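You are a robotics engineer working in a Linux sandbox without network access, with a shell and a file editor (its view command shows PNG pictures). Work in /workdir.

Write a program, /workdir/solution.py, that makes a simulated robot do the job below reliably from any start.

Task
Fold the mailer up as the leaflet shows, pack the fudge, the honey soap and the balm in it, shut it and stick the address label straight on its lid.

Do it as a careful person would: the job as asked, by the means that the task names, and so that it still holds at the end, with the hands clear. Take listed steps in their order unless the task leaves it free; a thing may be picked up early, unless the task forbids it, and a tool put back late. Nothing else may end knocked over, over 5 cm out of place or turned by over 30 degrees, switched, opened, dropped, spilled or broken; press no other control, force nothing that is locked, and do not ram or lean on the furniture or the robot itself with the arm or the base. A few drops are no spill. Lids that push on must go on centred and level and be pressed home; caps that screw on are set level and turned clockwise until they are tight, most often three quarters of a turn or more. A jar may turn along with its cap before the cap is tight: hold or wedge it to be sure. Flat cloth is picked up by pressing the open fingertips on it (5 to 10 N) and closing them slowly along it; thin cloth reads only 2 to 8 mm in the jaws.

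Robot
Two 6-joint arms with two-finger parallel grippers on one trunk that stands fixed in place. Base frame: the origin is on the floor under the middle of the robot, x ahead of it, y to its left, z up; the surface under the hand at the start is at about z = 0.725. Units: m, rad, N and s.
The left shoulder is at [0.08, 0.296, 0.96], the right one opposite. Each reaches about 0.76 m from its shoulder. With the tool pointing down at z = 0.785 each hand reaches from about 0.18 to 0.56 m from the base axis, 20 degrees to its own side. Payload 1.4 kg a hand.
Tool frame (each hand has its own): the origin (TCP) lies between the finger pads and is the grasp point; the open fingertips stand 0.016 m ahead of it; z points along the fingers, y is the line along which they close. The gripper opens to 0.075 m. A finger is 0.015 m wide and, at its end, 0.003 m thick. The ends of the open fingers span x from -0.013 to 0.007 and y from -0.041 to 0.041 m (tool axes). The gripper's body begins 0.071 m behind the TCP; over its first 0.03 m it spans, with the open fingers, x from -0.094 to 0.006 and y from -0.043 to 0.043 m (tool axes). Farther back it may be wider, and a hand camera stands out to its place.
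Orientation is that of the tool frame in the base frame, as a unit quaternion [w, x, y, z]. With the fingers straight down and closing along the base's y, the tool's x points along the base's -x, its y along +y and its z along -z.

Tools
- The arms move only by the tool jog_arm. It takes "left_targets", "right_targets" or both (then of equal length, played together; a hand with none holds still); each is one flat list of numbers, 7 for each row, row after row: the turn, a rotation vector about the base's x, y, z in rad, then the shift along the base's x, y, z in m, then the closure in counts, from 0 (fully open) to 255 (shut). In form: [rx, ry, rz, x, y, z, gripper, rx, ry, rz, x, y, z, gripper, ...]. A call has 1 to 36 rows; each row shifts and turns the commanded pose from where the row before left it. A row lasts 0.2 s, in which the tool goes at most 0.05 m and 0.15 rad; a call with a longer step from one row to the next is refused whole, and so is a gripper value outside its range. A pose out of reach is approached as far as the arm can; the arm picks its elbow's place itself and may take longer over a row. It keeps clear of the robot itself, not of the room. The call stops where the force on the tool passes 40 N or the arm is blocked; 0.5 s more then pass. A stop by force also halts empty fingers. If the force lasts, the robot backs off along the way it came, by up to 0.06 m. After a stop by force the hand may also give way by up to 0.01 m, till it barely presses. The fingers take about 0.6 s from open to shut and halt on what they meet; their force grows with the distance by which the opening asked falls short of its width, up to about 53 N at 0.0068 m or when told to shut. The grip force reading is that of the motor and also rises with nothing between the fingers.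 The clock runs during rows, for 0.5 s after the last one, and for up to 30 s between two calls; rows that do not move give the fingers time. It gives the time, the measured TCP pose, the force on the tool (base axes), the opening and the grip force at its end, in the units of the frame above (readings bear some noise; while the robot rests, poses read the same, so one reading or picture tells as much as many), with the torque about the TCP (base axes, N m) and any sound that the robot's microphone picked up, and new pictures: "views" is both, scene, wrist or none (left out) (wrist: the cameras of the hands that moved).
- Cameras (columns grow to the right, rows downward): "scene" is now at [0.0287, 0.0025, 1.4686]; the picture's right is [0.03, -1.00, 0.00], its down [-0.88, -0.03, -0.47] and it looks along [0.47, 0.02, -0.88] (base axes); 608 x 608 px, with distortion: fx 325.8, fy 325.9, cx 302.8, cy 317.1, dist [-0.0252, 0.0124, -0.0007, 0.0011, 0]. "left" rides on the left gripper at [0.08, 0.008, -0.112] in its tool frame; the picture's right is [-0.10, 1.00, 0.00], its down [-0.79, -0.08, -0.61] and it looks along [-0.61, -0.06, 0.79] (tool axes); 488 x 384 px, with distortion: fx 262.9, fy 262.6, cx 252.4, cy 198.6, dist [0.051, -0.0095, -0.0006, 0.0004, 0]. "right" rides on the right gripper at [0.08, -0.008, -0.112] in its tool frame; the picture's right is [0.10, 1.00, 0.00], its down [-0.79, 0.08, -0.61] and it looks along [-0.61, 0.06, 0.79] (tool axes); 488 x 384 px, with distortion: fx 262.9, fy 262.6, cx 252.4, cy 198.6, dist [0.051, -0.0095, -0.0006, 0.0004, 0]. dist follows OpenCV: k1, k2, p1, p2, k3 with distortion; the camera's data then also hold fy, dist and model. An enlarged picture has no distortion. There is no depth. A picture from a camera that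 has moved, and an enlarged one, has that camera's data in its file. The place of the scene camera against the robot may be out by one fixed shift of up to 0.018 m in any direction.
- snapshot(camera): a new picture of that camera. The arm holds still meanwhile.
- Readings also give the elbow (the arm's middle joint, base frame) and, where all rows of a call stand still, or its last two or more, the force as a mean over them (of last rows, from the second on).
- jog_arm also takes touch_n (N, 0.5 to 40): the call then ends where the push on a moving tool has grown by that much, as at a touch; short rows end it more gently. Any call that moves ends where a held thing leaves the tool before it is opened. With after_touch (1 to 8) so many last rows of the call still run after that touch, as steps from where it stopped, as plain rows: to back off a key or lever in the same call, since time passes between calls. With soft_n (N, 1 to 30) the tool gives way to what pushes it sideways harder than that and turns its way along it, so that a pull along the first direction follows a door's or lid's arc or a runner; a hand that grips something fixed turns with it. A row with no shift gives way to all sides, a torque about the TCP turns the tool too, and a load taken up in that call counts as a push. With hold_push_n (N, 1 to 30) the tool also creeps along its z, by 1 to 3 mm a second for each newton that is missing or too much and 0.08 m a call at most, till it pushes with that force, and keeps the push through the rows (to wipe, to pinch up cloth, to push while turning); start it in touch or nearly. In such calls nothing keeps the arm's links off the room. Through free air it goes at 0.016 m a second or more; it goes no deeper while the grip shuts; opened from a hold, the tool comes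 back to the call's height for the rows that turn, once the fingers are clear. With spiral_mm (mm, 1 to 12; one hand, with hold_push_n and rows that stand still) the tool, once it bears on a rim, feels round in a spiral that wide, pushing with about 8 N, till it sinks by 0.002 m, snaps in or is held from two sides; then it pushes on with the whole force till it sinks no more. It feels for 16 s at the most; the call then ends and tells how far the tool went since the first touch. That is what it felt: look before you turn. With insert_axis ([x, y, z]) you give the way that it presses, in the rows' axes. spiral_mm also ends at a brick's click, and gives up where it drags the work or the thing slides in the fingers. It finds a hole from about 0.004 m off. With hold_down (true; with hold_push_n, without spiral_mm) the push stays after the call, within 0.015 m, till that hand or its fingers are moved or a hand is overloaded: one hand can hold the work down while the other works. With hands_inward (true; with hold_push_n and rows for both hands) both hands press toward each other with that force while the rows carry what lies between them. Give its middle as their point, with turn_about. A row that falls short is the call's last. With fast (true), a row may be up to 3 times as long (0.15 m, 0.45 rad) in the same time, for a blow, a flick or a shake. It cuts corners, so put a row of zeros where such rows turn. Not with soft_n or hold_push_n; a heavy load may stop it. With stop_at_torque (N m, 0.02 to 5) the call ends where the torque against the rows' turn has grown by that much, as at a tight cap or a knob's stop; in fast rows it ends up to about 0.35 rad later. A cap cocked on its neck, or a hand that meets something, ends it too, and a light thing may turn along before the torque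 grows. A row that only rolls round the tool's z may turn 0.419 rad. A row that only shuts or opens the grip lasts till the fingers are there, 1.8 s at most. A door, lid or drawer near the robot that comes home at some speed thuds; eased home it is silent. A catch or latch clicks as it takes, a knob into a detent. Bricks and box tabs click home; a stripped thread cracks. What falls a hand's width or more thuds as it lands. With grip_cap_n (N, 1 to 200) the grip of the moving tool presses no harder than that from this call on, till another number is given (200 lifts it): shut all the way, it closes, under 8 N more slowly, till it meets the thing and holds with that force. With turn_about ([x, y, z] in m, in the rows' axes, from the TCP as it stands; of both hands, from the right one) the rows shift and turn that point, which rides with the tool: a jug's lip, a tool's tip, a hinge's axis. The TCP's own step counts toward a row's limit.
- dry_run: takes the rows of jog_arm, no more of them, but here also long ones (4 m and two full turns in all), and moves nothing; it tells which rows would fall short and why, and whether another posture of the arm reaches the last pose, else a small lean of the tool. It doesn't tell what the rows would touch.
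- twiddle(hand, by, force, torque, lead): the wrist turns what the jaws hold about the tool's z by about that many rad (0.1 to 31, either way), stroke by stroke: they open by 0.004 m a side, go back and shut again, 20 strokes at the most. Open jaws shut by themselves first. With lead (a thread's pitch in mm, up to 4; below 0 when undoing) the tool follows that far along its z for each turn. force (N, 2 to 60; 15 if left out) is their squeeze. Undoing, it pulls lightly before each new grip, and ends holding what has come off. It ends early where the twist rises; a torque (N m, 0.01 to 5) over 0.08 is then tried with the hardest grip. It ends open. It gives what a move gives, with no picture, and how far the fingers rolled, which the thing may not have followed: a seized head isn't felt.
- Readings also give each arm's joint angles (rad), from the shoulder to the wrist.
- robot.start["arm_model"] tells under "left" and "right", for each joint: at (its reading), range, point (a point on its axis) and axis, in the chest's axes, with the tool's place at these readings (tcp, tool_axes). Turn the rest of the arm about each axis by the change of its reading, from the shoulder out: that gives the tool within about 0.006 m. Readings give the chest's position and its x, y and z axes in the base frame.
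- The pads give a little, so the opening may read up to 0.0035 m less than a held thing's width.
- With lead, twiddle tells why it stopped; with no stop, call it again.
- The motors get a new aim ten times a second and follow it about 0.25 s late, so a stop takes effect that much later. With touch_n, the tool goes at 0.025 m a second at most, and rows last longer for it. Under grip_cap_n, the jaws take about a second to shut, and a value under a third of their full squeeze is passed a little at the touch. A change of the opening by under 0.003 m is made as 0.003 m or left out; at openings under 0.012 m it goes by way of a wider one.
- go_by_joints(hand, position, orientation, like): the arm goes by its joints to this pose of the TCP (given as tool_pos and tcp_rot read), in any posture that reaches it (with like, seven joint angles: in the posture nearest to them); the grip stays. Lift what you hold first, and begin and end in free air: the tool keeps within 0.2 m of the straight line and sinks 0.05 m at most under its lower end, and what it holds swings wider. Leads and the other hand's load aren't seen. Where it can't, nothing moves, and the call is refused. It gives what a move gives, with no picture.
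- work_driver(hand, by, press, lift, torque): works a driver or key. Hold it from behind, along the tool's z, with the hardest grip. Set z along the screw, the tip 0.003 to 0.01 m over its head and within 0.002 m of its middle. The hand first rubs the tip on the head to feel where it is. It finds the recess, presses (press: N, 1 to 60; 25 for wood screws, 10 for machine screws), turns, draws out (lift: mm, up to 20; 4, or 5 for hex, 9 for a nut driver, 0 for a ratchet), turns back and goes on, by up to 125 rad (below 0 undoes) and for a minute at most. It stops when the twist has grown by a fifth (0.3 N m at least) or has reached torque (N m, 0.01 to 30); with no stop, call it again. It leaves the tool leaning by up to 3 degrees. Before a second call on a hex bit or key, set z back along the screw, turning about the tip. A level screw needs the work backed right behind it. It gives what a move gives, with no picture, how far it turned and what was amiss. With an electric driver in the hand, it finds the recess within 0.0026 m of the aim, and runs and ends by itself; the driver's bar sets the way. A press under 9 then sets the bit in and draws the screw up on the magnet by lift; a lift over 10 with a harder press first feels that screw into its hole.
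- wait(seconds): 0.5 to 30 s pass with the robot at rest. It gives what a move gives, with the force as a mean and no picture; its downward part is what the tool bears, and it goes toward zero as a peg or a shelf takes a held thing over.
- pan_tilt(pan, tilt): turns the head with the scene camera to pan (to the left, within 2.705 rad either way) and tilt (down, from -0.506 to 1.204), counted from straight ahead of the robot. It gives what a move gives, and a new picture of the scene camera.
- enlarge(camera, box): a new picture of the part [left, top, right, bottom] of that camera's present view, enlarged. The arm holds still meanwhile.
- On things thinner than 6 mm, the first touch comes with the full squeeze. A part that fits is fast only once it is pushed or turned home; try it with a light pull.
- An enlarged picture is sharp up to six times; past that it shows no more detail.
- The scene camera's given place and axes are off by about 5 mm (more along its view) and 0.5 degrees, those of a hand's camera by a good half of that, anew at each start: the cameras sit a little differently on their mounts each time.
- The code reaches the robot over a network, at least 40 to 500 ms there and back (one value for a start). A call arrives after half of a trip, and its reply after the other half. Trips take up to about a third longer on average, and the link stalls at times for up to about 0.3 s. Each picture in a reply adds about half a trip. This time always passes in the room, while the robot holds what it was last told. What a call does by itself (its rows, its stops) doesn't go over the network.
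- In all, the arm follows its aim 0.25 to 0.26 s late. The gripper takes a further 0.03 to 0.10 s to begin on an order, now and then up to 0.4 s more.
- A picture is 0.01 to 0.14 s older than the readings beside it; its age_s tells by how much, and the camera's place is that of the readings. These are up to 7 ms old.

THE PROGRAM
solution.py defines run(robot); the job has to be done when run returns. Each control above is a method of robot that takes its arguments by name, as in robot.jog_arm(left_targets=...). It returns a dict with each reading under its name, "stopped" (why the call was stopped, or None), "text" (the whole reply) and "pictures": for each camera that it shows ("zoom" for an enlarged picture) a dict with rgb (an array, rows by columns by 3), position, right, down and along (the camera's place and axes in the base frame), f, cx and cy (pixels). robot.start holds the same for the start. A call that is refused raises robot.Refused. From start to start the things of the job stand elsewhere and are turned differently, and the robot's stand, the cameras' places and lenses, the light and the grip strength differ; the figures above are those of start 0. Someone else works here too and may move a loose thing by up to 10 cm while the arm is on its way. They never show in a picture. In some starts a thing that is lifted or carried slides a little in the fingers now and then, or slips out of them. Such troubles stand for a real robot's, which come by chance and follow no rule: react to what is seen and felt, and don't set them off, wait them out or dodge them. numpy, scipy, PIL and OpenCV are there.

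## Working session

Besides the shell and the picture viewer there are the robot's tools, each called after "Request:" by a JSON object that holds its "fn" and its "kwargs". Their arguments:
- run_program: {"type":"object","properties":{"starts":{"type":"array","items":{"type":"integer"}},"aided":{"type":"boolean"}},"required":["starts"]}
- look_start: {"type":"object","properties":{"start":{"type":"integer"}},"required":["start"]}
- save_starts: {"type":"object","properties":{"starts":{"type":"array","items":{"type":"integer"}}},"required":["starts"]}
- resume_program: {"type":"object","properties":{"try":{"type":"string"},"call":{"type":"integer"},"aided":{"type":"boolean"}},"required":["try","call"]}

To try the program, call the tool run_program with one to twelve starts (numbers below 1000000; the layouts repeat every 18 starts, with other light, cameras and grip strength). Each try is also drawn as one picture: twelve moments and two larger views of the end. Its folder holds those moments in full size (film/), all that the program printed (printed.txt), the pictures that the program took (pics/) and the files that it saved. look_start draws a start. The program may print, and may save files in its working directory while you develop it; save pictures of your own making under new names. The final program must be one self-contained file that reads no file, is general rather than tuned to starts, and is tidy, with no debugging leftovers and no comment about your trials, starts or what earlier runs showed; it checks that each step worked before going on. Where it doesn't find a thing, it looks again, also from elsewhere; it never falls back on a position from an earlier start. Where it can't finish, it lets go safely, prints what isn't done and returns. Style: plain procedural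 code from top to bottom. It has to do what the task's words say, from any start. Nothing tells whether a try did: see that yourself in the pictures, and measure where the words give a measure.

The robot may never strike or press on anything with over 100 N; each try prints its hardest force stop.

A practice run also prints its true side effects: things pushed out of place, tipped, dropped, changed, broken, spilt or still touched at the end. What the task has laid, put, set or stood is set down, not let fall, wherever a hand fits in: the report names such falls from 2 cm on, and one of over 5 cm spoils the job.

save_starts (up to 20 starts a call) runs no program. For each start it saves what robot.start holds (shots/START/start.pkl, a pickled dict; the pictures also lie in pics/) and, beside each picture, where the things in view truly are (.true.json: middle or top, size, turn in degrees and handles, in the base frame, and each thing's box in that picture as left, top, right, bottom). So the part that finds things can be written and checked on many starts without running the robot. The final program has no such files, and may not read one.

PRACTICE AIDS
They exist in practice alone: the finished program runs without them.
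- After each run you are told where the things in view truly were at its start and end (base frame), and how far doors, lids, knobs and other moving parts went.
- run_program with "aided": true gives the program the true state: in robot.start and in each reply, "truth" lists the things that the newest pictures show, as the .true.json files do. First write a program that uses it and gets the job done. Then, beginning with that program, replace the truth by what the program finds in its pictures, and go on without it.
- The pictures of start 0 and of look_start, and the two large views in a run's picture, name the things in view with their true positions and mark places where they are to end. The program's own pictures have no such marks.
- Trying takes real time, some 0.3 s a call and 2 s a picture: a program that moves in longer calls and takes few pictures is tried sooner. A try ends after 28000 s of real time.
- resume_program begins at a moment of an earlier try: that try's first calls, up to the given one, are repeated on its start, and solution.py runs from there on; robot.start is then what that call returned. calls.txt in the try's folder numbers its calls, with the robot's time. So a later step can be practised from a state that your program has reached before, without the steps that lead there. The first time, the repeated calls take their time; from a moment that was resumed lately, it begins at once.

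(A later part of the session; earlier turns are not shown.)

```bash
cd /workdir && cat src/70_fold.py | cut -c1-200
```

```text
# ---------------------------------------------------------------- folding

def wing_stroke():
    """The shut fingertips slide over the table against the left wing's edge, push on it and lift it."""
    def pusher(angle, w, push=0.0, short=0.0):
        a, before = np.radians((angle, start))
        T = S["box"] @ hand((186, 84 + short + 54 * np.cos(a), w + 54 * (np.sin(a) - np.sin(before))), 0, 5, -12)
        return loaded("left", T, -push * S["box"][:3, 1]) if push else T

    start = max(0.0, S["angles"].get("left wing", 0.0))
    travel({"left": pusher(start, 70, short=8)}, 0.0)
    go("left", pusher(start, 6, short=8), settle=1)
    bear_down("left", pusher(start, 0, short=8), 6)
    w = apply(inv(S["box"]), aim("left")[:3, 3])[2]
    go("left", *[pusher(start, w + rise, push) for push, rise in ((1, 3), (3.5, 3), (3.5, 3), (3.5, -1), (13, 0))], speed=25, settle=1)
    st("in", "left")  #D
    go("left", *[pusher(start, w + rise, 13) for rise in (2, 4, 6)],
       *[pusher(start + (72 - start) * s, w + 6, push) for s, push in zip(np.arange(1, 9) / 8, (13, 13, 13, 13, 10, 7, 5, 4))], speed=30)
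    pause(3)
    st("bent", "left")  #D
    go("left", pusher(50, w + 20, short=10), pusher(0, 110, short=30), speed=100)


def bend_wing():
    """Bends the left wing up from the flat blank, so that it can be pinched."""
    hold("right", S["box"] @ hand((160, -10, CARD), 40, 32), 25, 5 * S["box"][:3, 1])
    for _ in range(5):
        wing_stroke()
        S["angles"]["left wing"] = S["angles"].get("left wing", 0.0) + (20 if S["robot"] else 35)
        look_at_mailer(**{"left wing": 30})
        show()  #D
        if S["angles"]["left wing"] > 28:
            break
    ease_off("right")
    park(*SIDES)
    look_at_mailer()
    show(); truth()  #D
    expect(S["angles"]["left wing"] > 18, "the wing did not bend")


def hold_floor():
    hold("right", S["box"] @ hand((-32, -5, CARD), 82, 28, -19), 22)


def lift_lid():
    """Pinches the bent wing and swings lid and back wall up by it."""
    def grip(back, lid, wing):
        flat = hand((184, 116, CARD / 2), 0, 0, -90)
        return S["box"] @ panel_pose("left wing", {"back": back, "lid": lid, "left wing": wing}) @ flat

    wing = S["angles"]["left wing"]
    travel({"left": grip(0, 0, wing) @ shift(0, 0, -70)}, 22.0)
    go("left", grip(0, 0, wing), speed=100, settle=1)
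    st("around", "left", "right")  #D
    go("left", 0.0, settle=3, grip_cap_n=200)
    expect_grip("left", 4, 3, "wing")
    hold_floor()
    st("pinched", "left")  #D
    for angles in ((15, 0, wing), (35, 0, 35), (55, -5, 25), (72, -15, 18), (88, -27, 14)):
        lead("left", grip(*angles))
        st(angles, "left", "right")  #D
    pause(2)
    go("left", grip(70, -15, 15), grip(50, -5, 18), speed=100)
    go("left", 30.0, settle=1)
    go("left", aim("left") @ shift(0, 0, -50))
    S["angles"].update({"back": 48.0, "lid": -5.0, "left wing": 15.0})
    look_at_mailer({"back": 0.1, "lid": 0.1}, back=15, lid=10)
    show(); truth()  #D
    expect(S["angles"]["back"] > 25, "the back wall did not lift")


def raise_back_wall():
    """Pushes the half-raised back wall far over from outside, so that it springs back to about upright."""
    def pusher(angle, r, v, behind, above):
        return from_side("left", on("back", angle, (56.5 + r, v, -5)), behind, above)

    now = S["angles"]["back"] - 6
    travel({"left": pusher(now, 70, 152, 6, 22)}, 0.0)
    go("left", pusher(now, 70, 74, 12, 18), settle=1)
    st("behind", "left")  #D
    for angle, r, behind, above in ((70, 60, 12, 18), (88, 55, 10, 20), (102, 53, 10, 25), (114, 52, 10, 30), (126, 52, 8, 35),
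                                    (137, 52, 6, 38), (146, 52, 4, 40), (154, 52, 4, 42), (161, 52, 4, 44), (166, 52, 4, 44), (168, 52, 4, 44)):
        lead("left", pusher(angle, r, 74, behind, above))
        st(angle, "left")  #D
    pause(12)
    st("held", "left", "right")  #D
    go("left", *[pusher(angle, 53, v, 10, above) for angle, v, above in ((130, 74, 36), (110, 74, 30), (78, 74, 22), (70, 160, 26))], speed=80)
    st("out", "left", "right")  #D
    ease_off("right")
    go("left", up(100, aim("left")))
    park(*SIDES)
    S["angles"].update({"back": 86.0, "lid": -28.0, "left back ear": -25.0, "right back ear": -25.0})
    look_at_mailer({"back": 50.0, "lid": -10.0}, back=10, lid=20)
    show(); truth()  #D
    expect(S["angles"]["back"] > 72, "the back wall does not stand")


def raise_front_wall():
    """Rocks the mailer back by its lid, sets a fingertip under the front wall and pushes that far over."""
    def rocker(angle):
        a, b = apply(turn(Y, angle, (57, 0, 0)) @ panel_pose("lid", S["angles"]), [(119, 20, 4.5), (229, 20, 4.5)])
        return S["box"] @ hand(a + (b - a) * (126 - a[0]) / (b[0] - a[0]), -45, 30)

    def pusher(u, w, lean):
        return S["box"] @ hand((u, -25, w), 90, 10, -lean)

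    def pushing(angle):
        lean = np.interp(angle, (20, 70, 150), (22, 38, 56))
        face = np.radians(lean - 8)
        u, _, w = on("front", angle, (-103.5, 0, -3))
        if angle < 70:
            u, _, w = on("front", angle, (-118.7, 0, 0)) + 18 * vec(np.sin(face), 0, -np.cos(face)) - 4.5 * X
        return pusher(u, max(w, 5), lean)

    travel({"right": pusher(-140, 60, 12), "left": shift(-30, 0, 30) @ rocker(0)}, 0.0)
    go("left", rocker(-2), settle=1)
    for angle in (8, 16, 22, 27):
        lead("left", rocker(angle), speed=50, settle=1)
    mind(S["box"] @ turn(Y, 27, (57, 0, 0)))
    go("right", pusher(-135, 14, 15), pusher(-104, 8, 22), speed=80, settle=1)
    bear_down("right", pusher(-104, 0, 22), 5)
    st("under", "right", "left")  #D
    go("left", shift(-30, 0, 70) @ aim("left"), speed=60)
    spot = S["box"] @ hand((20, -15, CARD), -90, 22, -8)
    travel({"left": up(100, spot)})
    go("left", up(22, spot), up(12, spot), speed=80, settle=1)
    bear_down("left", spot, 22)
    S["angles"].update(front=20.0, back=S["angles"]["back"] - 8)
    look_at_mailer(front=15)
    st("held", "right", "left"); show()  #D
    for angle in (30, 42, 55, 72, 88, 102, 115, 127, 137, 145, 150):
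        lead("right", pushing(angle))
        st(angle, "right")  #D
    pause(6)
    go("right", pushing(120), pushing(90), pushing(72), shift(-15, 0, 80) @ pushing(72), speed=80)
    ease_off("left")
    park(*SIDES)
    S["angles"].update({"front": 82.0, "left front ear": -14.0, "right front ear": -14.0})
    look_at_mailer({"front": 0.1}, {"front": 40.0})
    show(); truth()  #D
    expect(S["angles"]["front"] > 60, "the front wall does not stand")


EAR_WAYS = {  # the ear's angle, then yaw, pitch and roll of the left hand that pushes it
    "front": ((-22, -85, 30, 15), (10, -70, 40, 5), (40, -45, 45, -10), (70, -20, 40, -25), (95, 0, 30, -35), (120, 0, 22, -42),
              (138, 0, 18, -45), (153, 0, 15, -45)),
    "back": ((-38, -10, 20, -45), (10, -20, 35, -35), (40, -30, 45, -30), (70, -30, 45, -30), (95, -30, 45, -30), (120, -30, 45, -30),
             (138, -30, 45, -30), (153, -30, 45, -30))}


def fold_ear(side, wall):
    """Pushes an ear far in with the fingertips, so that it springs back to a right angle."""
    name, sign = f"{side} {wall} ear", SIGN[side]
    point = (-86 if wall == "front" else 86, sign * 130)
    way = [touching(name, angle, point, S["box"] @ hand((0, 0, 0), sign * yaw, pitch, sign * roll))
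           for angle, yaw, pitch, roll in EAR_WAYS[wall]]
    outside = shift(S["box"][:3, 1] * sign * 30) @ way[0]
    travel({side: up(70, outside)}, 0.0)
    go(side, outside, way[0], speed=100, settle=1)
    for T in way[1:]:
        lead(side, T)
    pause(4)
    st("ear", side)  #D
    expect(lag(side) < 18, f"the {name} did not go round")
    go(side, way[5], way[4], way[3], up(70, way[3]), speed=100)
    S["angles"][name] = 88.0


def straighten_back_wall(side):
    """Nudges the back wall upright, where its crease's friction holds it."""
    def pusher(angle, v=74):
        return from_side(side, on("back", angle, (103, SIGN[side] * v, -5)), -10, 20)

    travel({side: up(40, pusher(58, 170))}, 0.0)
    go(side, pusher(58, 150), pusher(58), speed=100, settle=1)
    for angle in (80, 90, 93):
        lead(side, pusher(angle), settle=1)
    go(side, pusher(72), pusher(72, 170), up(80, pusher(72, 170)), speed=100)
    S["angles"]["back"] = 87.0


def straddling(side, outer, top, inner, r, low, u, pitch):
    """The open hand with one fingertip on the outer wall and one on the inner wall, folded by these angles; also its opening."""
    sign, angles = SIGN[side], {"left outer": outer, "left top": top, "left inner": inner}
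    a = apply(panel_pose("left inner", angles), (0, 163.1 + r, -0.5))[1:]
    b = apply(panel_pose("left outer", angles), (0, 93.4 + low, -0.5))[1:]
    (v, w), (dv, dw) = (a + b) / 2, a - b
    lean = 90 - np.degrees(np.arctan2(-dv, dw))
    return S["box"] @ shift(u, sign * v, w) @ turn(X, -sign * lean) @ hand((0, 0, 0), 0, pitch), np.clip(np.hypot(dv, dw), 13, OPEN)


def raise_side(side):
    """Tilts the mailer by its front wall, sets the fingertips under the side wall and stands that up."""
    sign, other = SIGN[side], OTHER[side]

    def tilted(angle):
        return turn(X, sign * angle, (0, -sign * 93, 0))

    def under(tilt, angle, above, r=112, below=0):
        a = np.radians(angle)
        p = apply(tilted(tilt), (-15, sign * (93.4 + r * np.cos(a)), 1.5 + r * np.sin(a))) - below * Z
        return from_side(side, p, -8, above)

    go(other, tip(other), S["box"] @ tilted(24) @ S["handle"], speed=50, settle=1)
    st("tilted", other)  #D
    travel({side: up(60, under(24, 0, 22, 170, 25))}, 0.0)
    go(side, under(24, 0, 22, 170, 25), under(24, 0, 22, 112, 25), under(24, 0, 20, 112, 8), speed=100, settle=1)
    st("under", side); photo("under")  #D
    move({other: [S["box"] @ tilted(12) @ S["handle"], up(2, S["box"] @ S["handle"])],
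          side: [under(12, 28, 18), under(0, 55, 16)]}, speed=40, settle=1)
    bear_down(other, S["box"] @ S["handle"], 12)
    st("lowered", side, other)  #D
    for angle in (62, 72):
        lead(side, under(0, angle, 15))
    S["angles"].update({f"{side} outer": 67.0, f"{side} top": 7.0, f"{side} inner": 7.0})
    look_at_mailer()
    st("raised", side, other); show()  #D


def roll_side(side):
    """Rolls the inner wall over the ears between the two fingertips, then presses the wall down till its tabs click."""
    clicks, other = S["clicks"], OTHER[side]
    for state in ((88, 20, 16, 44, 38, -10, 10), (91, 42, 20, 46, 40, 5, 22), (91, 55, 38, 46, 34, 18, 33), (91, 68, 50, 46, 28, 28, 42),
                  (91, 78, 66, 46, 25, 33, 47), (91, 77, 86, 46, 22, 33, 49), (90, 72, 102, 46, 21, 31, 51)):
        lead(side, *straddling(side, *state), speed=60, settle=1)
        st(state[:3], side)  #D
    press_home(side, clicks)
    go(side, 50.0, settle=1)
    go(side, aim(side) @ shift(0, 0, -60), up(60, aim(side) @ shift(0, 0, -70)), speed=100)
    park(side)
    S["angles"].update({f"{side} {name}": 90.0 for name in ("outer", "top", "inner")}, front=88.0, back=88.0)
    look_at_mailer()
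    show(); truth(); print("clicks", S["clicks"] - clicks)  #D
    expect(S["clicks"] > clicks or not S["robot"], f"the {side} tabs did not click home")
    S["firm"] |= {f"{side} {name}" for name in ("outer", "top", "inner", "front ear", "back ear")}


def press_home(side, clicks):
    """Leans the palm on the rolled wall's top, and squeezes and frees the wall by turns till its tabs are home in their slots."""
    def lean(load):
        for _ in range(12):
            if force(side)[2] > load or np.linalg.norm(force(side)) > 31:
                break
            go(side, S[side]["aim"] + step, speed=20, settle=1)
            st("lean", side)  #D

    go(side, 0.0, grip_cap_n=10, settle=4)
    st("first", side)  #D
    leave_handle(OTHER[side])
    spot = tip(side)
    if not S["robot"]:
        return go(side, up(-12, spot), spot)
    step = reached(side, up(-1.5, true_tip(S[side], loaded(side, spot, -1.5 * Z, (6, 0, -75))))) - reached(side, spot)
    for squeeze in (None, 50, 20, 6):
        if squeeze:
            go(side, spot, speed=30)
            go(side, 0.0, grip_cap_n=squeeze, settle=4)
        st("squeezed", side)  #D
        lean(18)
        if S["clicks"] == clicks:
            lean(26)
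        go(side, 18.0, grip_cap_n=200, settle=2)
        st("freed", side)  #D
        lean(22)
        if S["clicks"] > clicks:
            break
    pause(2)
    st("home", side)  #D
    go(side, up(3, tip(side)), speed=30)


def across(p, pitch, side, outward=37):
    """The hand at p with one finger ahead of the other, leaning towards the robot."""
    return S["box"] @ shift(p) @ turn(Y, -pitch) @ turn(X, -SIGN[side] * outward) @ hand((0, 0, 0), SIGN[side] * -90)


def on_lid(name, point, **angles):
    return apply(panel_pose(name, {**S["angles"], **angles}), point)


def fold_tuck(side):
    """Pinches the tuck flap and bends it forward, then pushes it on past a right angle with one finger."""
    def at(lid, tuck, r, w=CARD / 2):
        return on_lid("tuck", (228.6 + r, SIGN[side] * 48, w), lid=lid, tuck=tuck)

    def pushing(lid, tuck, r=45):
        return across(at(lid, tuck, r, 0), 50, side) @ shift(0, -SIGN[side] * 20, 0)

    back, lid, tuck = (S["angles"].get(name, 0.0) for name in ("back", "lid", "tuck"))
    G = across(at(lid, tuck, 32), max(15.0, back + lid + tuck - 90), side)
    travel({side: G @ shift(0, 0, -60)}, 60.0)
    go(side, G, speed=100, settle=1)
    st("around", side)  #D
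    go(side, 0.0, settle=3, grip_cap_n=200)
    expect_grip(side, 5, 4, "tuck flap")
    st("pinched", side)  #D
    for lid, tuck in ((-26, 45), (-26, 65), (-28, 88)):
        lead(side, across(at(lid, tuck, 35), back + lid + tuck - 90, side))
        st(tuck, side)  #D
    go(side, (pushing(-27, 60, 35), 40.0), pushing(-27, 40, 35), pushing(-27, 40), pushing(-27, 66), speed=60)
    st("open", side)  #D
    for lid, tuck in ((-28, 84), (-29, 98), (-30, 108), (-32, 117), (-34, 127)):
        lead(side, pushing(lid, tuck), settle=1)
        st(tuck, side)  #D
    pause(6)
    go(side, pushing(-28, 100), pushing(-26, 65), pushing(-26, 65) @ shift(0, 0, -60), speed=80)
    park(side)
    S["angles"].update(lid=-26.0, tuck=78.0)
    look_at_mailer(lid=15, tuck=0.1)
    show(); truth()  #D
    expect(not stands_out("tuck", 45.0), "the tuck flap is not folded")
    S["firm"].add("tuck")


def fold_wing(side):
    """One finger pushes the wing round, the other ends behind the lid, and they squeeze it far over."""
    sign = SIGN[side]

    def funnel(angle, ahead, above, lid, slack=0.0):
        a, b = np.radians((angle, ahead))
        v, n = 39 * np.cos(a) + 2 * np.sin(a), 39 * np.sin(a) - 2 * np.cos(a)
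        width = 56.0 if angle < 100 else slack + (n + 1.5) * np.cos(b) - (v - 1.5) * np.sin(b)
        T = S["box"] @ panel_pose("lid", {**S["angles"], "lid": lid}) @ shift(179, sign * (82.1 + v), CARD / 2 + n)
        return T @ turn(X, sign * ahead) @ hand((0, 0, 0), -sign * above, 0, -sign * 90) @ shift(0, sign * width / 2, 0), float(width)

    behind = funnel(-30, 25, 38, S["angles"]["lid"])[0]
    travel({side: up(40, behind @ shift(0, 0, -60))}, 56.0)
    go(side, behind @ shift(0, 0, -60), behind, speed=100, settle=1)
    st("behind", side)  #D
    for state in ((15, 25, 38, -10), (40, 25, 35, -6), (65, 25, 30, -6), (90, 22, 20, -11), (112, 14, 12, -13, 13), (130, 8, 6, -13, 4),
                  (145, 5, 6, -13), (158, 5, 6, -13), (162, 5, 6, -13)):
        lead(side, *funnel(*state), steady=True, settle=1)
        st(state, side)  #D
    expect_grip(side, 19, 4, "wing against the lid")
    pause(8)
    relax(side, funnel(130, 8, 6, -13, 5), funnel(105, 16, 12, -13, 13), funnel(80, 25, 25, -13))
    go(side, up(40, aim(side) @ shift(0, 0, -70)))
    park(side)
    S["angles"].update({f"{side} wing": 93.0, "lid": -15.0})
    look_at_mailer({f"{side} wing": 30.0}, {f"{side} wing": 60.0}, lid=15)
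    show(); truth()  #D
    expect(S["angles"][f"{side} wing"] > 82, f"the {side} wing is not folded")
```

```bash
cd /workdir && cat src/20_arm.py src/60_handling.py | cut -c1-200
```

```text
# ---------------------------------------------------------------- arms

def read_arm(start, side):
    """Kinematic model of an arm. Its tool point is the middle of the fingertips."""
    m = start["arm_model"][side]
    chest = 1e3 * np.array(start["chest position"])
    tcp = pose(squared_up(np.array(m["tool_axes"]).T), 1e3 * np.array(m["tcp"]) + chest)
    arm = {"at": np.array(m["at"])[JOINTS], "range": np.array(m["range"])[JOINTS],
           "point": 1e3 * np.array(m["point"])[JOINTS] + chest, "axis": unit(np.array(m["axis"])[JOINTS]),
           "tip": tcp @ shift(0, 0, TIP), "error": np.zeros(18), "views": [], "width": OPEN, "lost": False, "load": []}
    arm["eye"] = inv(arm["tip"]) @ given_camera(start["pictures"][side])
    arm["aim"] = np.array(start[side + "_joint angles"])[JOINTS]
    arm["sent"] = read_tcp(start, side)
    return arm


def read_tcp(reply, side):
    w, *v = reply[side + "_tcp_rot"]
    n = np.linalg.norm(v)
    return pose(rodrigues(np.array(v) / n * 2 * np.arctan2(n, w)), 1e3 * np.array(reply[side + "_tool_pos"]))


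def chain(arm, q):
    """Fingertip pose, joint points and joint axes of the nominal arm."""
    R, t, points, axes = np.eye(3), np.zeros(3), [], []
    for point, axis, angle in zip(arm["point"], arm["axis"], q - arm["at"]):
        points.append(R @ point + t)
        axes.append(R @ axis)
        R = R @ rodrigues(axis * angle)
        t = points[-1] - R @ point
    return pose(R, t) @ arm["tip"], np.array(points), np.array(axes)


def mount(arm, error):
    return shift(arm["point"][0]) @ twist(error[6:12]) @ shift(-arm["point"][0])


def true_tip(arm, q, error=None):
    error = arm["error"] if error is None else error
    return mount(arm, error) @ chain(arm, q + error[:6])[0]


def true_eye(arm, q, error=None):
    error = arm["error"] if error is None else error
    return true_tip(arm, q, error) @ arm["eye"] @ twist(error[12:])


def solve(arm, T, q=None):
    """Joint readings that truly bring the fingertips to T, and how far (mm) they fall short."""
    offset = arm["error"][:6]
    goal = inv(mount(arm, arm["error"])) @ T
    q = np.array(arm["aim"] if q is None else q)
    low, high = arm["range"].T + [[0.02], [-0.02]]
    for _ in range(40):
        now, points, axes = chain(arm, q + offset)
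        e = np.r_[goal[:3, 3] - now[:3, 3], 150 * rotvec(goal[:3, :3] @ now[:3, :3].T)]
        if np.linalg.norm(e) < 0.02:
            break
        J = np.vstack([np.cross(axes, now[:3, 3] - points).T, 150 * axes.T])
        step = J.T @ np.linalg.solve(J @ J.T + 25 * np.eye(6), e)
        q = np.clip(q + step * min(1, 0.4 / np.abs(step).max()), low, high)
    return q, np.linalg.norm(e)


def joints(side):
    return np.array(S["reply"][side + "_joint angles"])[JOINTS] if S["robot"] else S[side]["aim"]


def tip(side):
    """Where the fingertips truly are."""
    return true_tip(S[side], joints(side))


def aim(side):
    """Where the fingertips were last told to be."""
    return true_tip(S[side], S[side]["aim"])


def lag(side):
    return gap(tip(side), aim(side))[0]


def opening(side):
    return 1e3 * S["reply"][side + "_gripper_width"]


def force(side):
    return np.array(S["reply"][side + "_contact_force"])


def posture(side, T):
    """Joint readings for a pose, in the arm's usual posture; None where it is out of reach."""
    q, short = solve(S[side], T, S[side]["at"])
    return q if short < 0.5 else None


def place_and_width(item, place, width):
    """A path's items are poses (reached in a straight line), joint readings, openings, or pairs of a place and an opening."""
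    return item if isinstance(item, tuple) else (place, item) if np.isscalar(item) else (item, width)


def waypoints(side, path, speed):
    """Cuts a path into rows of joint readings and opening, beginning with the present ones."""
    arm = S[side]
    T, width, q = aim(side), arm["width"], arm["aim"]
    rows = [np.r_[q, width]]
    for item in path:
        place, goal_width = place_and_width(item, T, width)
        by_joints, start = place.ndim == 1, q
        goal = true_tip(arm, place) if by_joints else place
        far, angle = gap(T, goal)
        if by_joints:
            passed = [true_tip(arm, start + s * (place - start)) for s in np.linspace(0, 1, 9)]
            far, angle = 8 * np.max([gap(A, B) for A, B in zip(passed, passed[1:])], 0)
        count = max(1, int(np.ceil(max(far / (0.2 * speed), angle / min(8.0, 0.2 * speed), abs(goal_width - width) / 25) - 1e-3)))
        for s in np.arange(1, count + 1) / count:
            q, short = (start + s * (place - start), 0) if by_joints else solve(arm, blend(T, goal, s), q)
            expect(short < 8, f"the {side} hand cannot reach {np.round(goal[:3, 3])}")
            rows.append(np.r_[q, width + (goal_width - width) * s])
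        T, width = goal, goal_width
    return np.array(rows)


def targets(side, rows):
    """The robot's relative rows for these joint readings and openings."""
    arm, flat = S[side], []
    for row in rows:
        T = chain(arm, row[:6])[0] @ shift(0, 0, -TIP)
        w, d = rotvec(T[:3, :3] @ arm["sent"][:3, :3].T), (T[:3, 3] - arm["sent"][:3, 3]) / 1e3
        w, d = w * min(1, 0.149 / (np.linalg.norm(w) + 1e-9)), d * min(1, 0.0498 / (np.linalg.norm(d) + 1e-9))
        arm["sent"] = pose(rodrigues(w) @ arm["sent"][:3, :3], arm["sent"][:3, 3] + 1e3 * d)
        arm["aim"], arm["width"] = row[:6], row[6]
        flat += [*map(float, w), *map(float, d), float(np.clip(255 * (1 - row[6] / OPEN), 0, 255))]
    return flat


def move(paths, speed=150.0, settle=0, **options):
    """Plays a path for one hand or both ({side: path}); the shorter one is stretched to end with the other.

    A call that is cut short leaves the robot's command where the hand is. Where that came only from easing a pinch, the rest is played on.
    """
    if not S["robot"]:
        return mime(paths)
    plans = {side: waypoints(side, paths.get(side, ()), speed) for side in SIDES}
    count = max(len(rows) for rows in plans.values()) - 1
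    shares = np.r_[np.arange(1, count + 1) / count, np.ones(settle)]
    plans = {side: np.stack([np.interp(shares, np.linspace(0, 1, len(rows)), column) for column in rows.T], 1) for side, rows in plans.items()}
    moving, first, stops = list(paths), 0, 0
    while (left := len(shares) - first) > 0:
        size = int(np.ceil(left / np.ceil(left / 36)))
        reply = S["reply"] = S["robot"].jog_arm(**options, **{side + "_targets": targets(side, plans[side][first:first + size]) for side in moving})
        S["clicks"] += reply["text"].count("click")
        if reply["stopped"]:
            row = re.search(r"row (\d+)", reply["stopped"])
            moving, size, stops = SIDES, int(row[1]) - 1 if row else size - 1, stops + 1
        if reply["stopped"] or any("out of reach" in key for key in reply):
            for side in moving:
                S[side].update(aim=joints(side), sent=chain(S[side], joints(side))[0] @ shift(0, 0, -TIP), lost=True)
        if reply["stopped"]:
            expect("left the tool" in reply["stopped"] and stops < 3 and not S["left"]["load"], reply["stopped"])
        first += size


def go(side, *path, **options):
    move({side: path}, **options)


def pause(seconds):
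    if S["robot"]:
        S["reply"] = S["robot"].wait(seconds=seconds)


# ---------------------------------------------------------------- ways of handling card

FINGERS = np.array([(x, y * np.interp(h, (0, 15, 28, 42, 58), (3, 5, 8, 13, 19)), -h) for h in range(0, 60, 2) for y in (-1, 1)
                    for x in np.linspace(7, -4 - 0.97 * h, 8)])


def on(name, angle, point):
    """Where a point given on the flat blank lies in the mailer's frame, when its panel is folded by this angle."""
    return apply(panel_pose(name, {**S["angles"], name: angle}), point)


def from_side(side, p, behind, above, spin=0.0):
    """The hand reaching in to p from its own side, its wrist swung by these angles towards the lid and upwards."""
    sign = SIGN[side]
    return S["box"] @ hand(p, -sign * behind, 0, -sign * (90 - above)) @ turn(Z, sign * spin)


def touching(name, angle, point, T):
    """The shut hand, turned as T, with its tips at a point of a folded panel and backed off till it only touches the outside."""
    panel = S["box"] @ panel_pose(name, {**S["angles"], name: angle})
    T = pose(T, apply(panel, (*point, CARD / 2)))
    p = apply(inv(panel) @ T, FINGERS)
    outline = PANELS[name][3].astype(np.float32)
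    over = np.array([cv2.pointPolygonTest(outline, (float(u), float(v)), False) >= 0 for u, v, _ in p])
    return shift(-panel[:3, 2] * np.max(p[over, 2])) @ T


def reached(side, T):
    q, short = solve(S[side], T, joints(side))
    expect(short < 8, f"the {side} hand cannot reach {np.round(T[:3, 3])}")
    return q


def expect_grip(side, width, slack, what):
    if S["robot"]:
        expect(abs(opening(side) - width) < slack, f"the {side} hand does not hold the {what} (it is {opening(side):.1f} mm open)")


def lead(side, T, width=None, steady=False, **options):
    """Goes to a pose against a load, ahead of it by as much as the soft joints are now behind.

    With steady, the other hand, which holds the mailer, makes up for what it has given way.
    """
    other = OTHER[side]
    paths = {side: [(reached(side, T) + S[side]["aim"] - joints(side), S[side]["width"] if width is None else width)]}
    if steady:
        paths[other] = [S[other]["aim"] + S["steady"]["joints"] - joints(other)]
    move(paths, **{"speed": 80, **options})


def relax(side, *path):
    """Takes the load off both hands after a steadied push."""
    move({side: path, OTHER[side]: [S["steady"]["aim"]] * len(path)}, speed=60)


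def loaded(side, T, push, point=(0, 0, 0)):
    """Joint aims that make the soft arm rest at T while a point of the hand pushes with this force (N)."""
    q = reached(side, T)
    now, points, axes = chain(S[side], q)
    return q + np.cross(axes, (apply(now, point) - points) / 1e3) @ push / STIFFNESS


def bear_down(side, spot, load, aside=0.0):
    """From a place without load just above a spot, presses down on it with about this force, and with another aside."""
    if not S["robot"]:
        return go(side, spot)
    free = force(side)[2]
    go(side, loaded(side, up(-load / 12, spot), aside - 0.8 * load * Z), speed=40, settle=2)
    for _ in range(4):
        missing = load - (force(side)[2] - free)
        if abs(missing) < 1.5 + 0.1 * load:
            break
        go(side, up(-np.clip(missing / 4, -2, 3), aim(side)), speed=20, settle=2)


def hold(side, spot, load, aside=0.0):
    """Presses the shut fingers on a spot of the mailer, which follows them as far as they slide."""
    travel({side: up(80, spot)}, 0.0)
    go(side, up(6, spot), settle=1)
    bear_down(side, spot, load, aside)
    S["box"] = shift((tip(side) - spot)[:3, 3] * (1, 1, 0)) @ S["box"]


def ease_off(*sides, rise=60):
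    """Lets the arms' springs relax and lifts the hands."""
    move({side: [up(2, tip(side)), up(10, tip(side))] for side in sides}, speed=50)
    move({side: [up(rise, aim(side))] for side in sides}, speed=200)


def is_shut():
    return S["angles"].get("lid", 0.0) > 70


def drag(goal, spots):
    """Slides the mailer over the table under the fingertips, set down at these spots (u, v, yaw and pitch of a left hand)."""
    w = HEIGHT if is_shut() else CARD
    spots = {side: S["box"] @ hand((u, SIGN[side] * v, w), SIGN[side] * yaw, pitch) for side, (u, v, yaw, pitch) in spots.items()}
    travel({side: up(90, spot) for side, spot in spots.items()}, 0.0)
    move({side: [up(6, spot)] for side, spot in spots.items()}, settle=1)
    for side, spot in spots.items():
        bear_down(side, spot, 9)
    ends = {side: goal @ inv(S["box"]) @ tip(side) for side in spots}
    for _ in range(3 if S["robot"] else 1):
        move({side: [shift((end - tip(side))[:3, 3] * (1, 1, 0)) @ aim(side)] for side, end in ends.items()}, speed=60, settle=1)
    ease_off(*spots)
    S["box"] = blend(S["box"], goal, 0.85)


def bring(goal):
    """Drags the mailer to a place, round whatever stands in its way."""
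    def sweep(via):
        for A, B in ((S["box"], via), (via, goal)):
            for s in (0.2, 0.4, 0.6, 0.8):
                mind(blend(A, B, s))

    if is_shut():
        choices = list(itertools.product((0,), (70, 55), (-75, -90, -45), (30, 40, 20)))
    elif "front" in S["angles"]:
        choices = list(itertools.product((-5,), (175, 155, 200), (-90, -75), (14, 30)))
    elif S["angles"]:
        choices = list(itertools.product((-5,), (125, 175, 70), (-90, -75), (14, 0, 30)))
    else:
        choices = list(itertools.product((30, -30), (125, 175, 70), (0, -45, -90, 45), (14, 0, 30)))
    for _ in range(6):
        far, angle = gap(S["box"], goal)
        if far < 8 and angle < 3:
            return
        vias = [goal] + [via for via in (pose(goal, S["box"][:3, 3]), pose(S["box"], goal[:3, 3])) if angle > 8 and far > 20]
        via, spots = min(vias, key=lambda via: rehearse(lambda: sweep(via))[0] + 10 * (via is not goal)), {}
        for side in SIDES:
            spots[side] = least_cramped(choices, lambda spot: drag(via, {**spots, side: spot}))
        print("  drag", spots, via is goal, rehearse(lambda: sweep(via))[0], rehearse(lambda: drag(via, spots))[0])  #D
        drag(via, spots)
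        park(*SIDES)
        locate_mailer()
        show(); truth()  #D
    expect(gap(S["box"], goal)[0] < 15, "the mailer did not slide where it should")


def take_handle(side):
    """Pinches the raised front wall, stands it upright and holds the mailer down by it."""
    def grip(angle):
        return S["box"] @ turn(Y, angle - 90, (-56.5, 0, CARD / 2)) @ hand((-56.5, SIGN[side] * 38, 27), -SIGN[side] * 90, 33)

    G = grip(S["angles"]["front"])
    travel({side: up(40, G @ shift(0, 0, -45))}, 36.0)
    go(side, G @ shift(0, 0, -45), G, speed=100, settle=1)
    go(side, 0.0, settle=3, grip_cap_n=200)
    expect_grip(side, 4, 3, "front wall")
    go(side, grip(90), speed=40, settle=1)
    S["angles"]["front"] = 90.0
    bear_down(side, grip(90), 10)
    look_at_mailer()
    S["handle"] = inv(S["box"]) @ tip(side)
    st("handle", side); show()  #D


def pinch_side_wall(side, pitch):
    G = S["box"] @ hand((-33, SIGN[side] * 88.5, 42) if pitch > 20 else (-22, SIGN[side] * 88.5, 34), 0, pitch)
    travel({side: up(100, G)}, 34.0)
    go(side, G, speed=100, settle=1)
    go(side, 0.0, settle=3, grip_cap_n=25)
    expect_grip(side, 9.5, 3.5, "side wall")
    return G


def take_side_wall(side, pitch):
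    """Holds the mailer down by a finished side wall."""
    bear_down(side, pinch_side_wall(side, pitch), 12)
    look_at_mailer()
    S["handle"] = inv(S["box"]) @ tip(side)
    S["steady"] = {"joints": joints(side), "aim": S[side]["aim"]}
    st("wall", side); show()  #D


def leave_handle(side):
    go(side, tip(side), speed=40)
    go(side, 28.0, settle=1, grip_cap_n=200)
    go(side, aim(side) @ shift(0, 0, -70), speed=150)
    park(side)
    look_at_mailer()


def carry_tray(side, pitch, goal):
    G = pinch_side_wall(side, pitch)
    end = goal @ inv(S["box"]) @ G
    go(side, up(8, G), up(8, end), end, speed=80, settle=1)
    S["box"] = goal
    leave_handle(side)


def move_mailer(goal):
    """Carries the mailer by a finished side wall, or drags it if it has none or is shut."""
    ways = [(side, pitch) for side in SIDES if f"{side} inner" in S["firm"] for pitch in (30, 22 if "tuck" in S["firm"] else 8)]
    if not ways or is_shut():
        return bring(goal)
    for _ in range(2):
        if max(gap(S["box"], goal)) > 5:
            carry_tray(*least_cramped(ways, lambda way: carry_tray(*way, goal)), goal)
            show(); truth()  #D


def retreat():
    """Lets go gently and takes both hands away. A good that is still held goes back where it came from."""
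    if S["left"]["load"] and opening("left") > 40:
        go("left", pose(tip("left"), (*tip("left")[:2, 3], TABLE + 110)))
        travel({"left": up(40, S["picked"])})
        go("left", S["picked"], speed=60, settle=1)
    S["left"]["load"], S["right"]["load"] = [], []
    away = [side for side in SIDES if gap(tip(side), park_pose(side))[0] > 30]
    for side in away:
        go(side, tip(side), speed=40)
        go(side, min(OPEN, opening(side) + 18) if opening(side) > 1 else S[side]["width"], grip_cap_n=200, settle=1)
        q = solve(S[side], aim(side) @ shift(0, 0, -35))[0]
        go(side, q, solve(S[side], up(60, true_tip(S[side], q)), q)[0], speed=80)
    park(*SIDES)
```

```bash
cd /workdir && cat src/95_job.py src/80_shut.py | cut -c1-200
```

```text
# ---------------------------------------------------------------- the job

def back_wall_steps():
    if S["angles"].get("back", 0) < 25:
        if S["angles"].get("left wing", 0) < 28:
            bend_wing()
        lift_lid()
    else:
        hold_floor()
    raise_back_wall()


def right_ear_steps():
    take_handle("left")
    for wall in ("front", "back"):
        fold_ear("right", wall)
    park("right")
    leave_handle("left")


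def left_side_steps():
    take_handle("right")
    for wall in ("front", "back"):
        fold_ear("left", wall)
    straighten_back_wall("left")
    raise_side("left")
    roll_side("left")


def right_side_steps():
    take_side_wall("left", 8)
    raise_side("right")
    roll_side("right")
    S["firm"] |= {"front", "back"}
    S["angles"].update(front=90.0, back=90.0)


def tray_steps():
    raise_front_wall()
    right_ear_steps()
    left_side_steps()
    right_side_steps()


def tuck_steps():
    take_side_wall("left", 30)
    fold_tuck("right")
    leave_handle("left")


def wing_steps(side):
    take_side_wall(OTHER[side], 30)
    fold_wing(side)
    leave_handle(OTHER[side])


def lid_steps():
    hold_by_rim("left")
    shut_lid("right")


def label_steps():
    lay_label(label_way()[0])
    press_label(label_spot())


def without_goods():
    return {name: points for name, points in S["things"].items() if name not in GOODS}


def arrange(steps, usual, most=np.inf):
    """Takes the mailer to a good place for these steps, and the goods out of their way; not if they would be more cramped there than most."""
    goal = best_place(steps, vec(*usual), things=without_goods())
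    strain, busy = rehearse(steps, box=goal, things=without_goods())
    if strain > most:
        return
    if not S["robot"]:
        S["box"] = goal
        return mind(goal)
    way = np.vstack([mailer_points(blend(S["box"], goal, s), S["angles"]) for s in (0.25, 0.5, 0.75)])
    S["busy"] = np.vstack([np.c_[way, np.full(len(way), 10.0)], *busy])
    loose = sorted(set(GOODS) - S["inside"], key=lambda name: -S["seen"][name][1, 3])
    view = snapshot("scene") if loose else None
    for name in loose:
        if name not in S["things"] or (fit_thing(view, name, S["seen"][name], (2,))[0] < 0.4 and spot_thing(view, name) is not None):
            find(name)
    for name in loose:
        if min(out_of_the_way(S["things"][name])) < 12:
            set_aside(name)
    if goal is not S["box"]:
        move_mailer(goal)


def arranged(steps, *usual):
    arrange(steps, usual)
    steps()


def get_ready():
    """Clears the room that the folding will take, drags the flat blank to where it begins, and looks at it anew if that is far off."""
    start = S["box"]
    S["later"] = np.vstack(rehearse(lambda: [step() for _, step in TRAY], things=without_goods(),
                                    angles={"back": 86.0, "lid": -28.0, "left wing": 28.0})[1])
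    arrange(back_wall_steps, (315, -14, 3))
    if gap(start, S["box"])[0] > 60:
        for side in SIDES:
            calibrate(side, VIEWS[1::2])


def get_ready_to_pack():
    S["later"] = np.zeros((0, 4))
    arrange(over_tray, (392, 15, 0))


def fold_wing_of(side):
    arranged(lambda: wing_steps(side), *{"right": (356, 42, 0), "left": (368, -18, 0)}[side])


def shut():
    """Shuts the lid in a place where the label can be laid on it. A wing that has sprung open is folded anew first."""
    for side in SIDES:
        if S["angles"][f"{side} wing"] < 88 and S["angles"]["lid"] < 15:
            fold_wing_of(side)
    arrange(lambda: (lid_steps(), label_steps()), (368, -18, 0))
    lid_steps()


def stick_label():
    spot = label_on_lid() if S["tries"] else None
    if spot is None:
        if not S["way"] or opening("right") > 2:
            if rehearse(label_steps, box=S["box"])[0] > 40:
                arrange(label_steps, (410, 0, 5))
            take_label()
        locate_mailer(lid=3)
        lay_label(S["way"])
    press_label(label_spot() if spot is None else spot)
    locate_mailer(lid=3)
    spot = label_on_lid()
    expect(spot is not None, "the label is not on the lid")
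    expect(S["angles"]["lid"] > 83, "the lid has opened")
    far, angle = gap(spot, label_spot())
    if far > 15 or angle > 6:
        print(f"The label sits {far:.0f} mm and {angle:.0f} degrees off its place.")


TRAY = [
    ("place the mailer for folding", lambda: arrange(tray_steps, (385, 11, 0), most=70)),
    ("raise the front wall", lambda: arranged(raise_front_wall, 385, 11, 0)),
    ("fold the right ears in", lambda: arranged(right_ear_steps, 385, 11, 0)),
    ("fold the left ears and side wall", lambda: arranged(left_side_steps, 395, 11, 0)),
    ("fold the right side wall", lambda: arranged(right_side_steps, 400, 11, 0)),
]
JOB = [
    ("measure the left arm", lambda: calibrate("left", VIEWS)),
    ("measure the right arm", lambda: calibrate("right", VIEWS)),
    ("make room", get_ready),
    ("raise the back wall", lambda: arranged(back_wall_steps, 315, -14, 3)),
    *TRAY,
    ("place the mailer for packing", get_ready_to_pack),
    ("pack the fudge", lambda: pack("fudge")),
    ("pack the honey soap", lambda: pack("soap")),
    ("pack the balm", lambda: pack("balm")),
    ("fold the tuck flap", lambda: arranged(tuck_steps, 392, 12, 0)),
    ("fold the right wing", lambda: fold_wing_of("right")),
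    ("fold the left wing", lambda: fold_wing_of("left")),
    ("shut the lid", shut),
    ("stick the label on", stick_label),
]


def take_stock():
    """Finds the mailer again after a step has failed, with any of its loose panels perhaps otherwise than thought."""
    loose = [name for name in ("back", "lid", "front", "tuck", "left wing", "right wing", "left outer", "right outer") if name not in S["firm"]]
    half_rolled = [{f"{side} outer": 52.0, f"{side} top": 44.0, f"{side} inner": 69.0} for side in SIDES if f"{side} inner" not in S["firm"]]
    locate_mailer(*[{name: angle} for name in loose for angle in (0.1, 40.0, 80.0)], *half_rolled)


def attempt(what, step):
    """Does a step; where it fails, lets go, takes stock and tries again."""
    for S["tries"] in range(4):
        try:
            if S["tries"]:
                retreat()
                take_stock()
                show("stock"); truth()  #D
            return step()
        except Exception as why:
            print(f"Could not {what}: {why}.")
            if not isinstance(why, (Failed, S["robot"].Refused)): say("CRASH", traceback.format_exc()[-600:])  #D
            say("FAILED", what, str(why)[:100]); truth(look=True); photo("failed_" + SHORTS[what] + str(S["tries"]))  #D
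    raise Failed(what)


def run(robot):
    undone = list(JOB)
    try:
        begin(robot)
        while undone:
            attempt(*undone[0])
            del undone[0]
        print("The mailer is folded, packed, shut and labelled.")
    except Exception as why:
            retreat()
        print(f"Gave up ({why}). Not done: " + ", ".join(what for what, _ in undone) + ".")


# ---------------------------------------------------------------- shutting

def hold_by_rim(side):
    """Holds the mailer down by the top of a side wall, clear of the lid's way."""
    spot = from_side(side, (-10, SIGN[side] * 89, 68), -8, 52)
    travel({side: up(60, spot)}, 0.0)
    go(side, up(5, spot), settle=1)
    lead(side, up(5, spot), settle=1)
    bear_down(side, spot, 10)
    st("rim", side)  #D


def shut_lid(side):
    """One finger draws the lid forward; the other bends the tuck flap in, so that it goes down behind the front wall."""
    def outside(name, lid, tuck, r):
        return on_lid(name, (228.6 + r, SIGN[side] * 8, 0), back=90, lid=lid, tuck=tuck)

    def drawing(lid, lean, width=OPEN):
        along = vec(-np.sin(np.radians(lean)), 0, np.cos(np.radians(lean)))
        p = outside("lid", lid, 0, -19) if lid > lean else outside("lid", lid, 0, 2) - 21 * along
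        return across(p, lean, side, 18) @ shift(0, -SIGN[side] * width / 2, 0), width

    def squeezing(lid, tuck):
        du, _, dw = outside("lid", lid, tuck, -19) - outside("tuck", lid, tuck, 28)
        return drawing(lid, np.degrees(np.arctan2(dw, du)), float(np.hypot(du, dw)))

    def gently(T, width):
        lead(side, T, width, settle=1)
        st(width, side)  #D
        expect(not S["robot"] or force(side)[2] < 13, "the lid has jammed")

    start = S["angles"]["lid"]
    behind = drawing(start - 7, 15)[0]
    travel({side: up(70, behind)}, OPEN)
    go(side, behind, speed=100, settle=1)
    st("behind", side)  #D
    for state in ((0, 15), (15, 10), (28, 5), (40, 0), (48, -6), (50, -8, 52.0)):
        if state[0] > min(start, 45):
            gently(*drawing(*state))
    for state in ((50, 78), (51, 92)):
        gently(*squeezing(*state))
    ease_off(OTHER[side])
    for state in ((52, 106), (54, 120), (62, 120), (71, 114)):
        gently(*squeezing(*state))
    for state in ((73, 22, 35.0), (76, 14, 40.0), (83, 8, 42.0), (90, 5, 42.0)):
        gently(*drawing(*state))
    lead(side, *drawing(92, 5, 42.0), settle=1)
    pause(8)
    st("held", side)  #D
    ease_off(side)
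    S["angles"].update(back=90.0, lid=90.0, tuck=90.0)
    park(*SIDES)
    look_at_mailer({"lid": 60.0}, {"lid": 20.0}, {"lid": -15.0}, lid=10)
    show(); truth()  #D
    expect(S["angles"]["lid"] > 83, "the lid is not shut")
```

```bash
cd /workdir && cat dev/tabs.py; python dev/tabs.py 142_start54 142_start55 142_start62 142_start53 142_start56 | cut -c1-700; grep -n "MARK" runs/142_start54/log.txt | cut -c1-100
```

```text
import re,sys,glob
for r in sys.argv[1:]:
  for f in sorted(glob.glob(f'/workdir/runs/{r}*/log.txt')):
    L=open(f).read().split('\n'); out=None
    for i,l in enumerate(L):
        m=re.match(r' +(first|squeezed|lean|freed|home) ([LR]) \[(.*?)\] aim\[(.*?)\] F\[(.*?)\] w([\d.]+).*?(?:TAB\[(.*?)\] (\S+) (\S+))?$',l)
        if 'click' in l and out is not None: out+=' CLICK' if 'click, click' in l else ' click'
        if 'SHORT' in l and out is not None: out+=' SHORT'
        if not m: continue
        k,s,p,a,F,w,ang,v,h=m.groups(); p=[float(x) for x in p.split()]; t=f"{float(v):.0f}/{float(h):.1f}" if v else '-'
        if k=='first': out=f"{f[14:25].replace('_start',':')} {s} u{p[0]:.0f} v{abs(p[1]):.0f} w{p[2]:.0f} o{float(w):.0f} {t}"; last=None
        elif out is None: continue
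        elif k=='freed': out+=f" |{last}>{t}"
        elif k=='home': print(out); out=None
        if k in('lean','squeezed'): last=f"w{p[2]:.0f} o{float(w):.0f} F{float(F.split()[2]):.0f} {t}"
142:54 L u36 v84 w26 o17 78/3.1 |w21 o17 F30 80/3.1>80/3.1 SHORT |w23 o9 F28 87/3.1>77/3.6 |w27 o14 F28 78/3.1>78/3.1 |w26 o13 F28 80/3.1>80/3.0
142:55 L u33 v87 w22 o14 85/2.9 |w20 o14 F31 85/2.9>85/2.9 |w22 o9 F32 87/3.4>80/3.1 SHORT |w22 o9 F27 87/3.0>77/4.0 |w25 o16 F30 77/3.2>77/3.1
142:62 L u32 v87 w23 o13 85/3.0 CLICK |w20 o12 F27 87/1.3>87/0.8
142:62 R u34 v87 w23 o15 83/3.0 SHORT |w20 o14 F27 85/2.9>86/2.9 CLICK |w26 o8 F26 87/2.5>87/-0.1
142:62 R u32 v88 w24 o12 87/0.3 |w16 o12 F30 87/-0.0>87/-0.1 |w15 o9 F29 87/0.1>87/-0.1 |w17 o9 F27 87/0.0>87/-0.1 SHORT |w17 o11 F28 87/0.0>86/0.2
142:62 R u30 v87 w22 o11 87/0.1 SHORT |w16 o11 F28 87/-0.0>86/0.2 |w24 o9 F27 87/0.0>87/0.1 |w23 o9 F27 87/-0.0>87/0.0 |w24 o10 F27 87/0.0>87/0.0
142:62 R u32 v88 w22 o11 87/0.3 SHORT |w17 o11 F29 87/-0.0>86/0.2 |w24 o9 F27 87/0.0>87/0.1 |w23 o9 F26 87/0.0>87/0.1 |w22 o10 F27 87/0.0>87/0.1
142:53 L u38 v86 w27 o15 83/3.0 CLICK |w21 o12 F18 87/1.6>86/1.7
142:53 R u39 v86 w26 o14 83/3.0 |w21 o15 F28 84/2.9>84/2.9 |w24 o9 F29 87/3.5>80/3.1 CLICK |w22 o10 F27 87/1.2>87/0.4
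142:56 L u38 v86 w28 o10 87/3.0 CLICK |w20 o9 F28 87/2.3>87/-0.1
142:56 R u33 v88 w23 o13 85/2.9 |w21 o14 F28 85/2.9>86/2.9 |w21 o9 F28 87/3.4>83/3.0 CLICK |w21 o10 F27 87/2.0>87/0.8
8:cpu 3.4 MARK cal left call 33 t 38.8
12:cpu 3.5 MARK calibrate call 55 t 71.7
35:cpu 23.2 MARK ready call 130 t 218.0
76:cpu 3.7 MARK back call 195 t 344.2
86:cpu 6.7 MARK second call 224 t 403.9
106:cpu 3.5 MARK front call 260 t 465.2
114:cpu 2.4 MARK rears call 296 t 529.1
```

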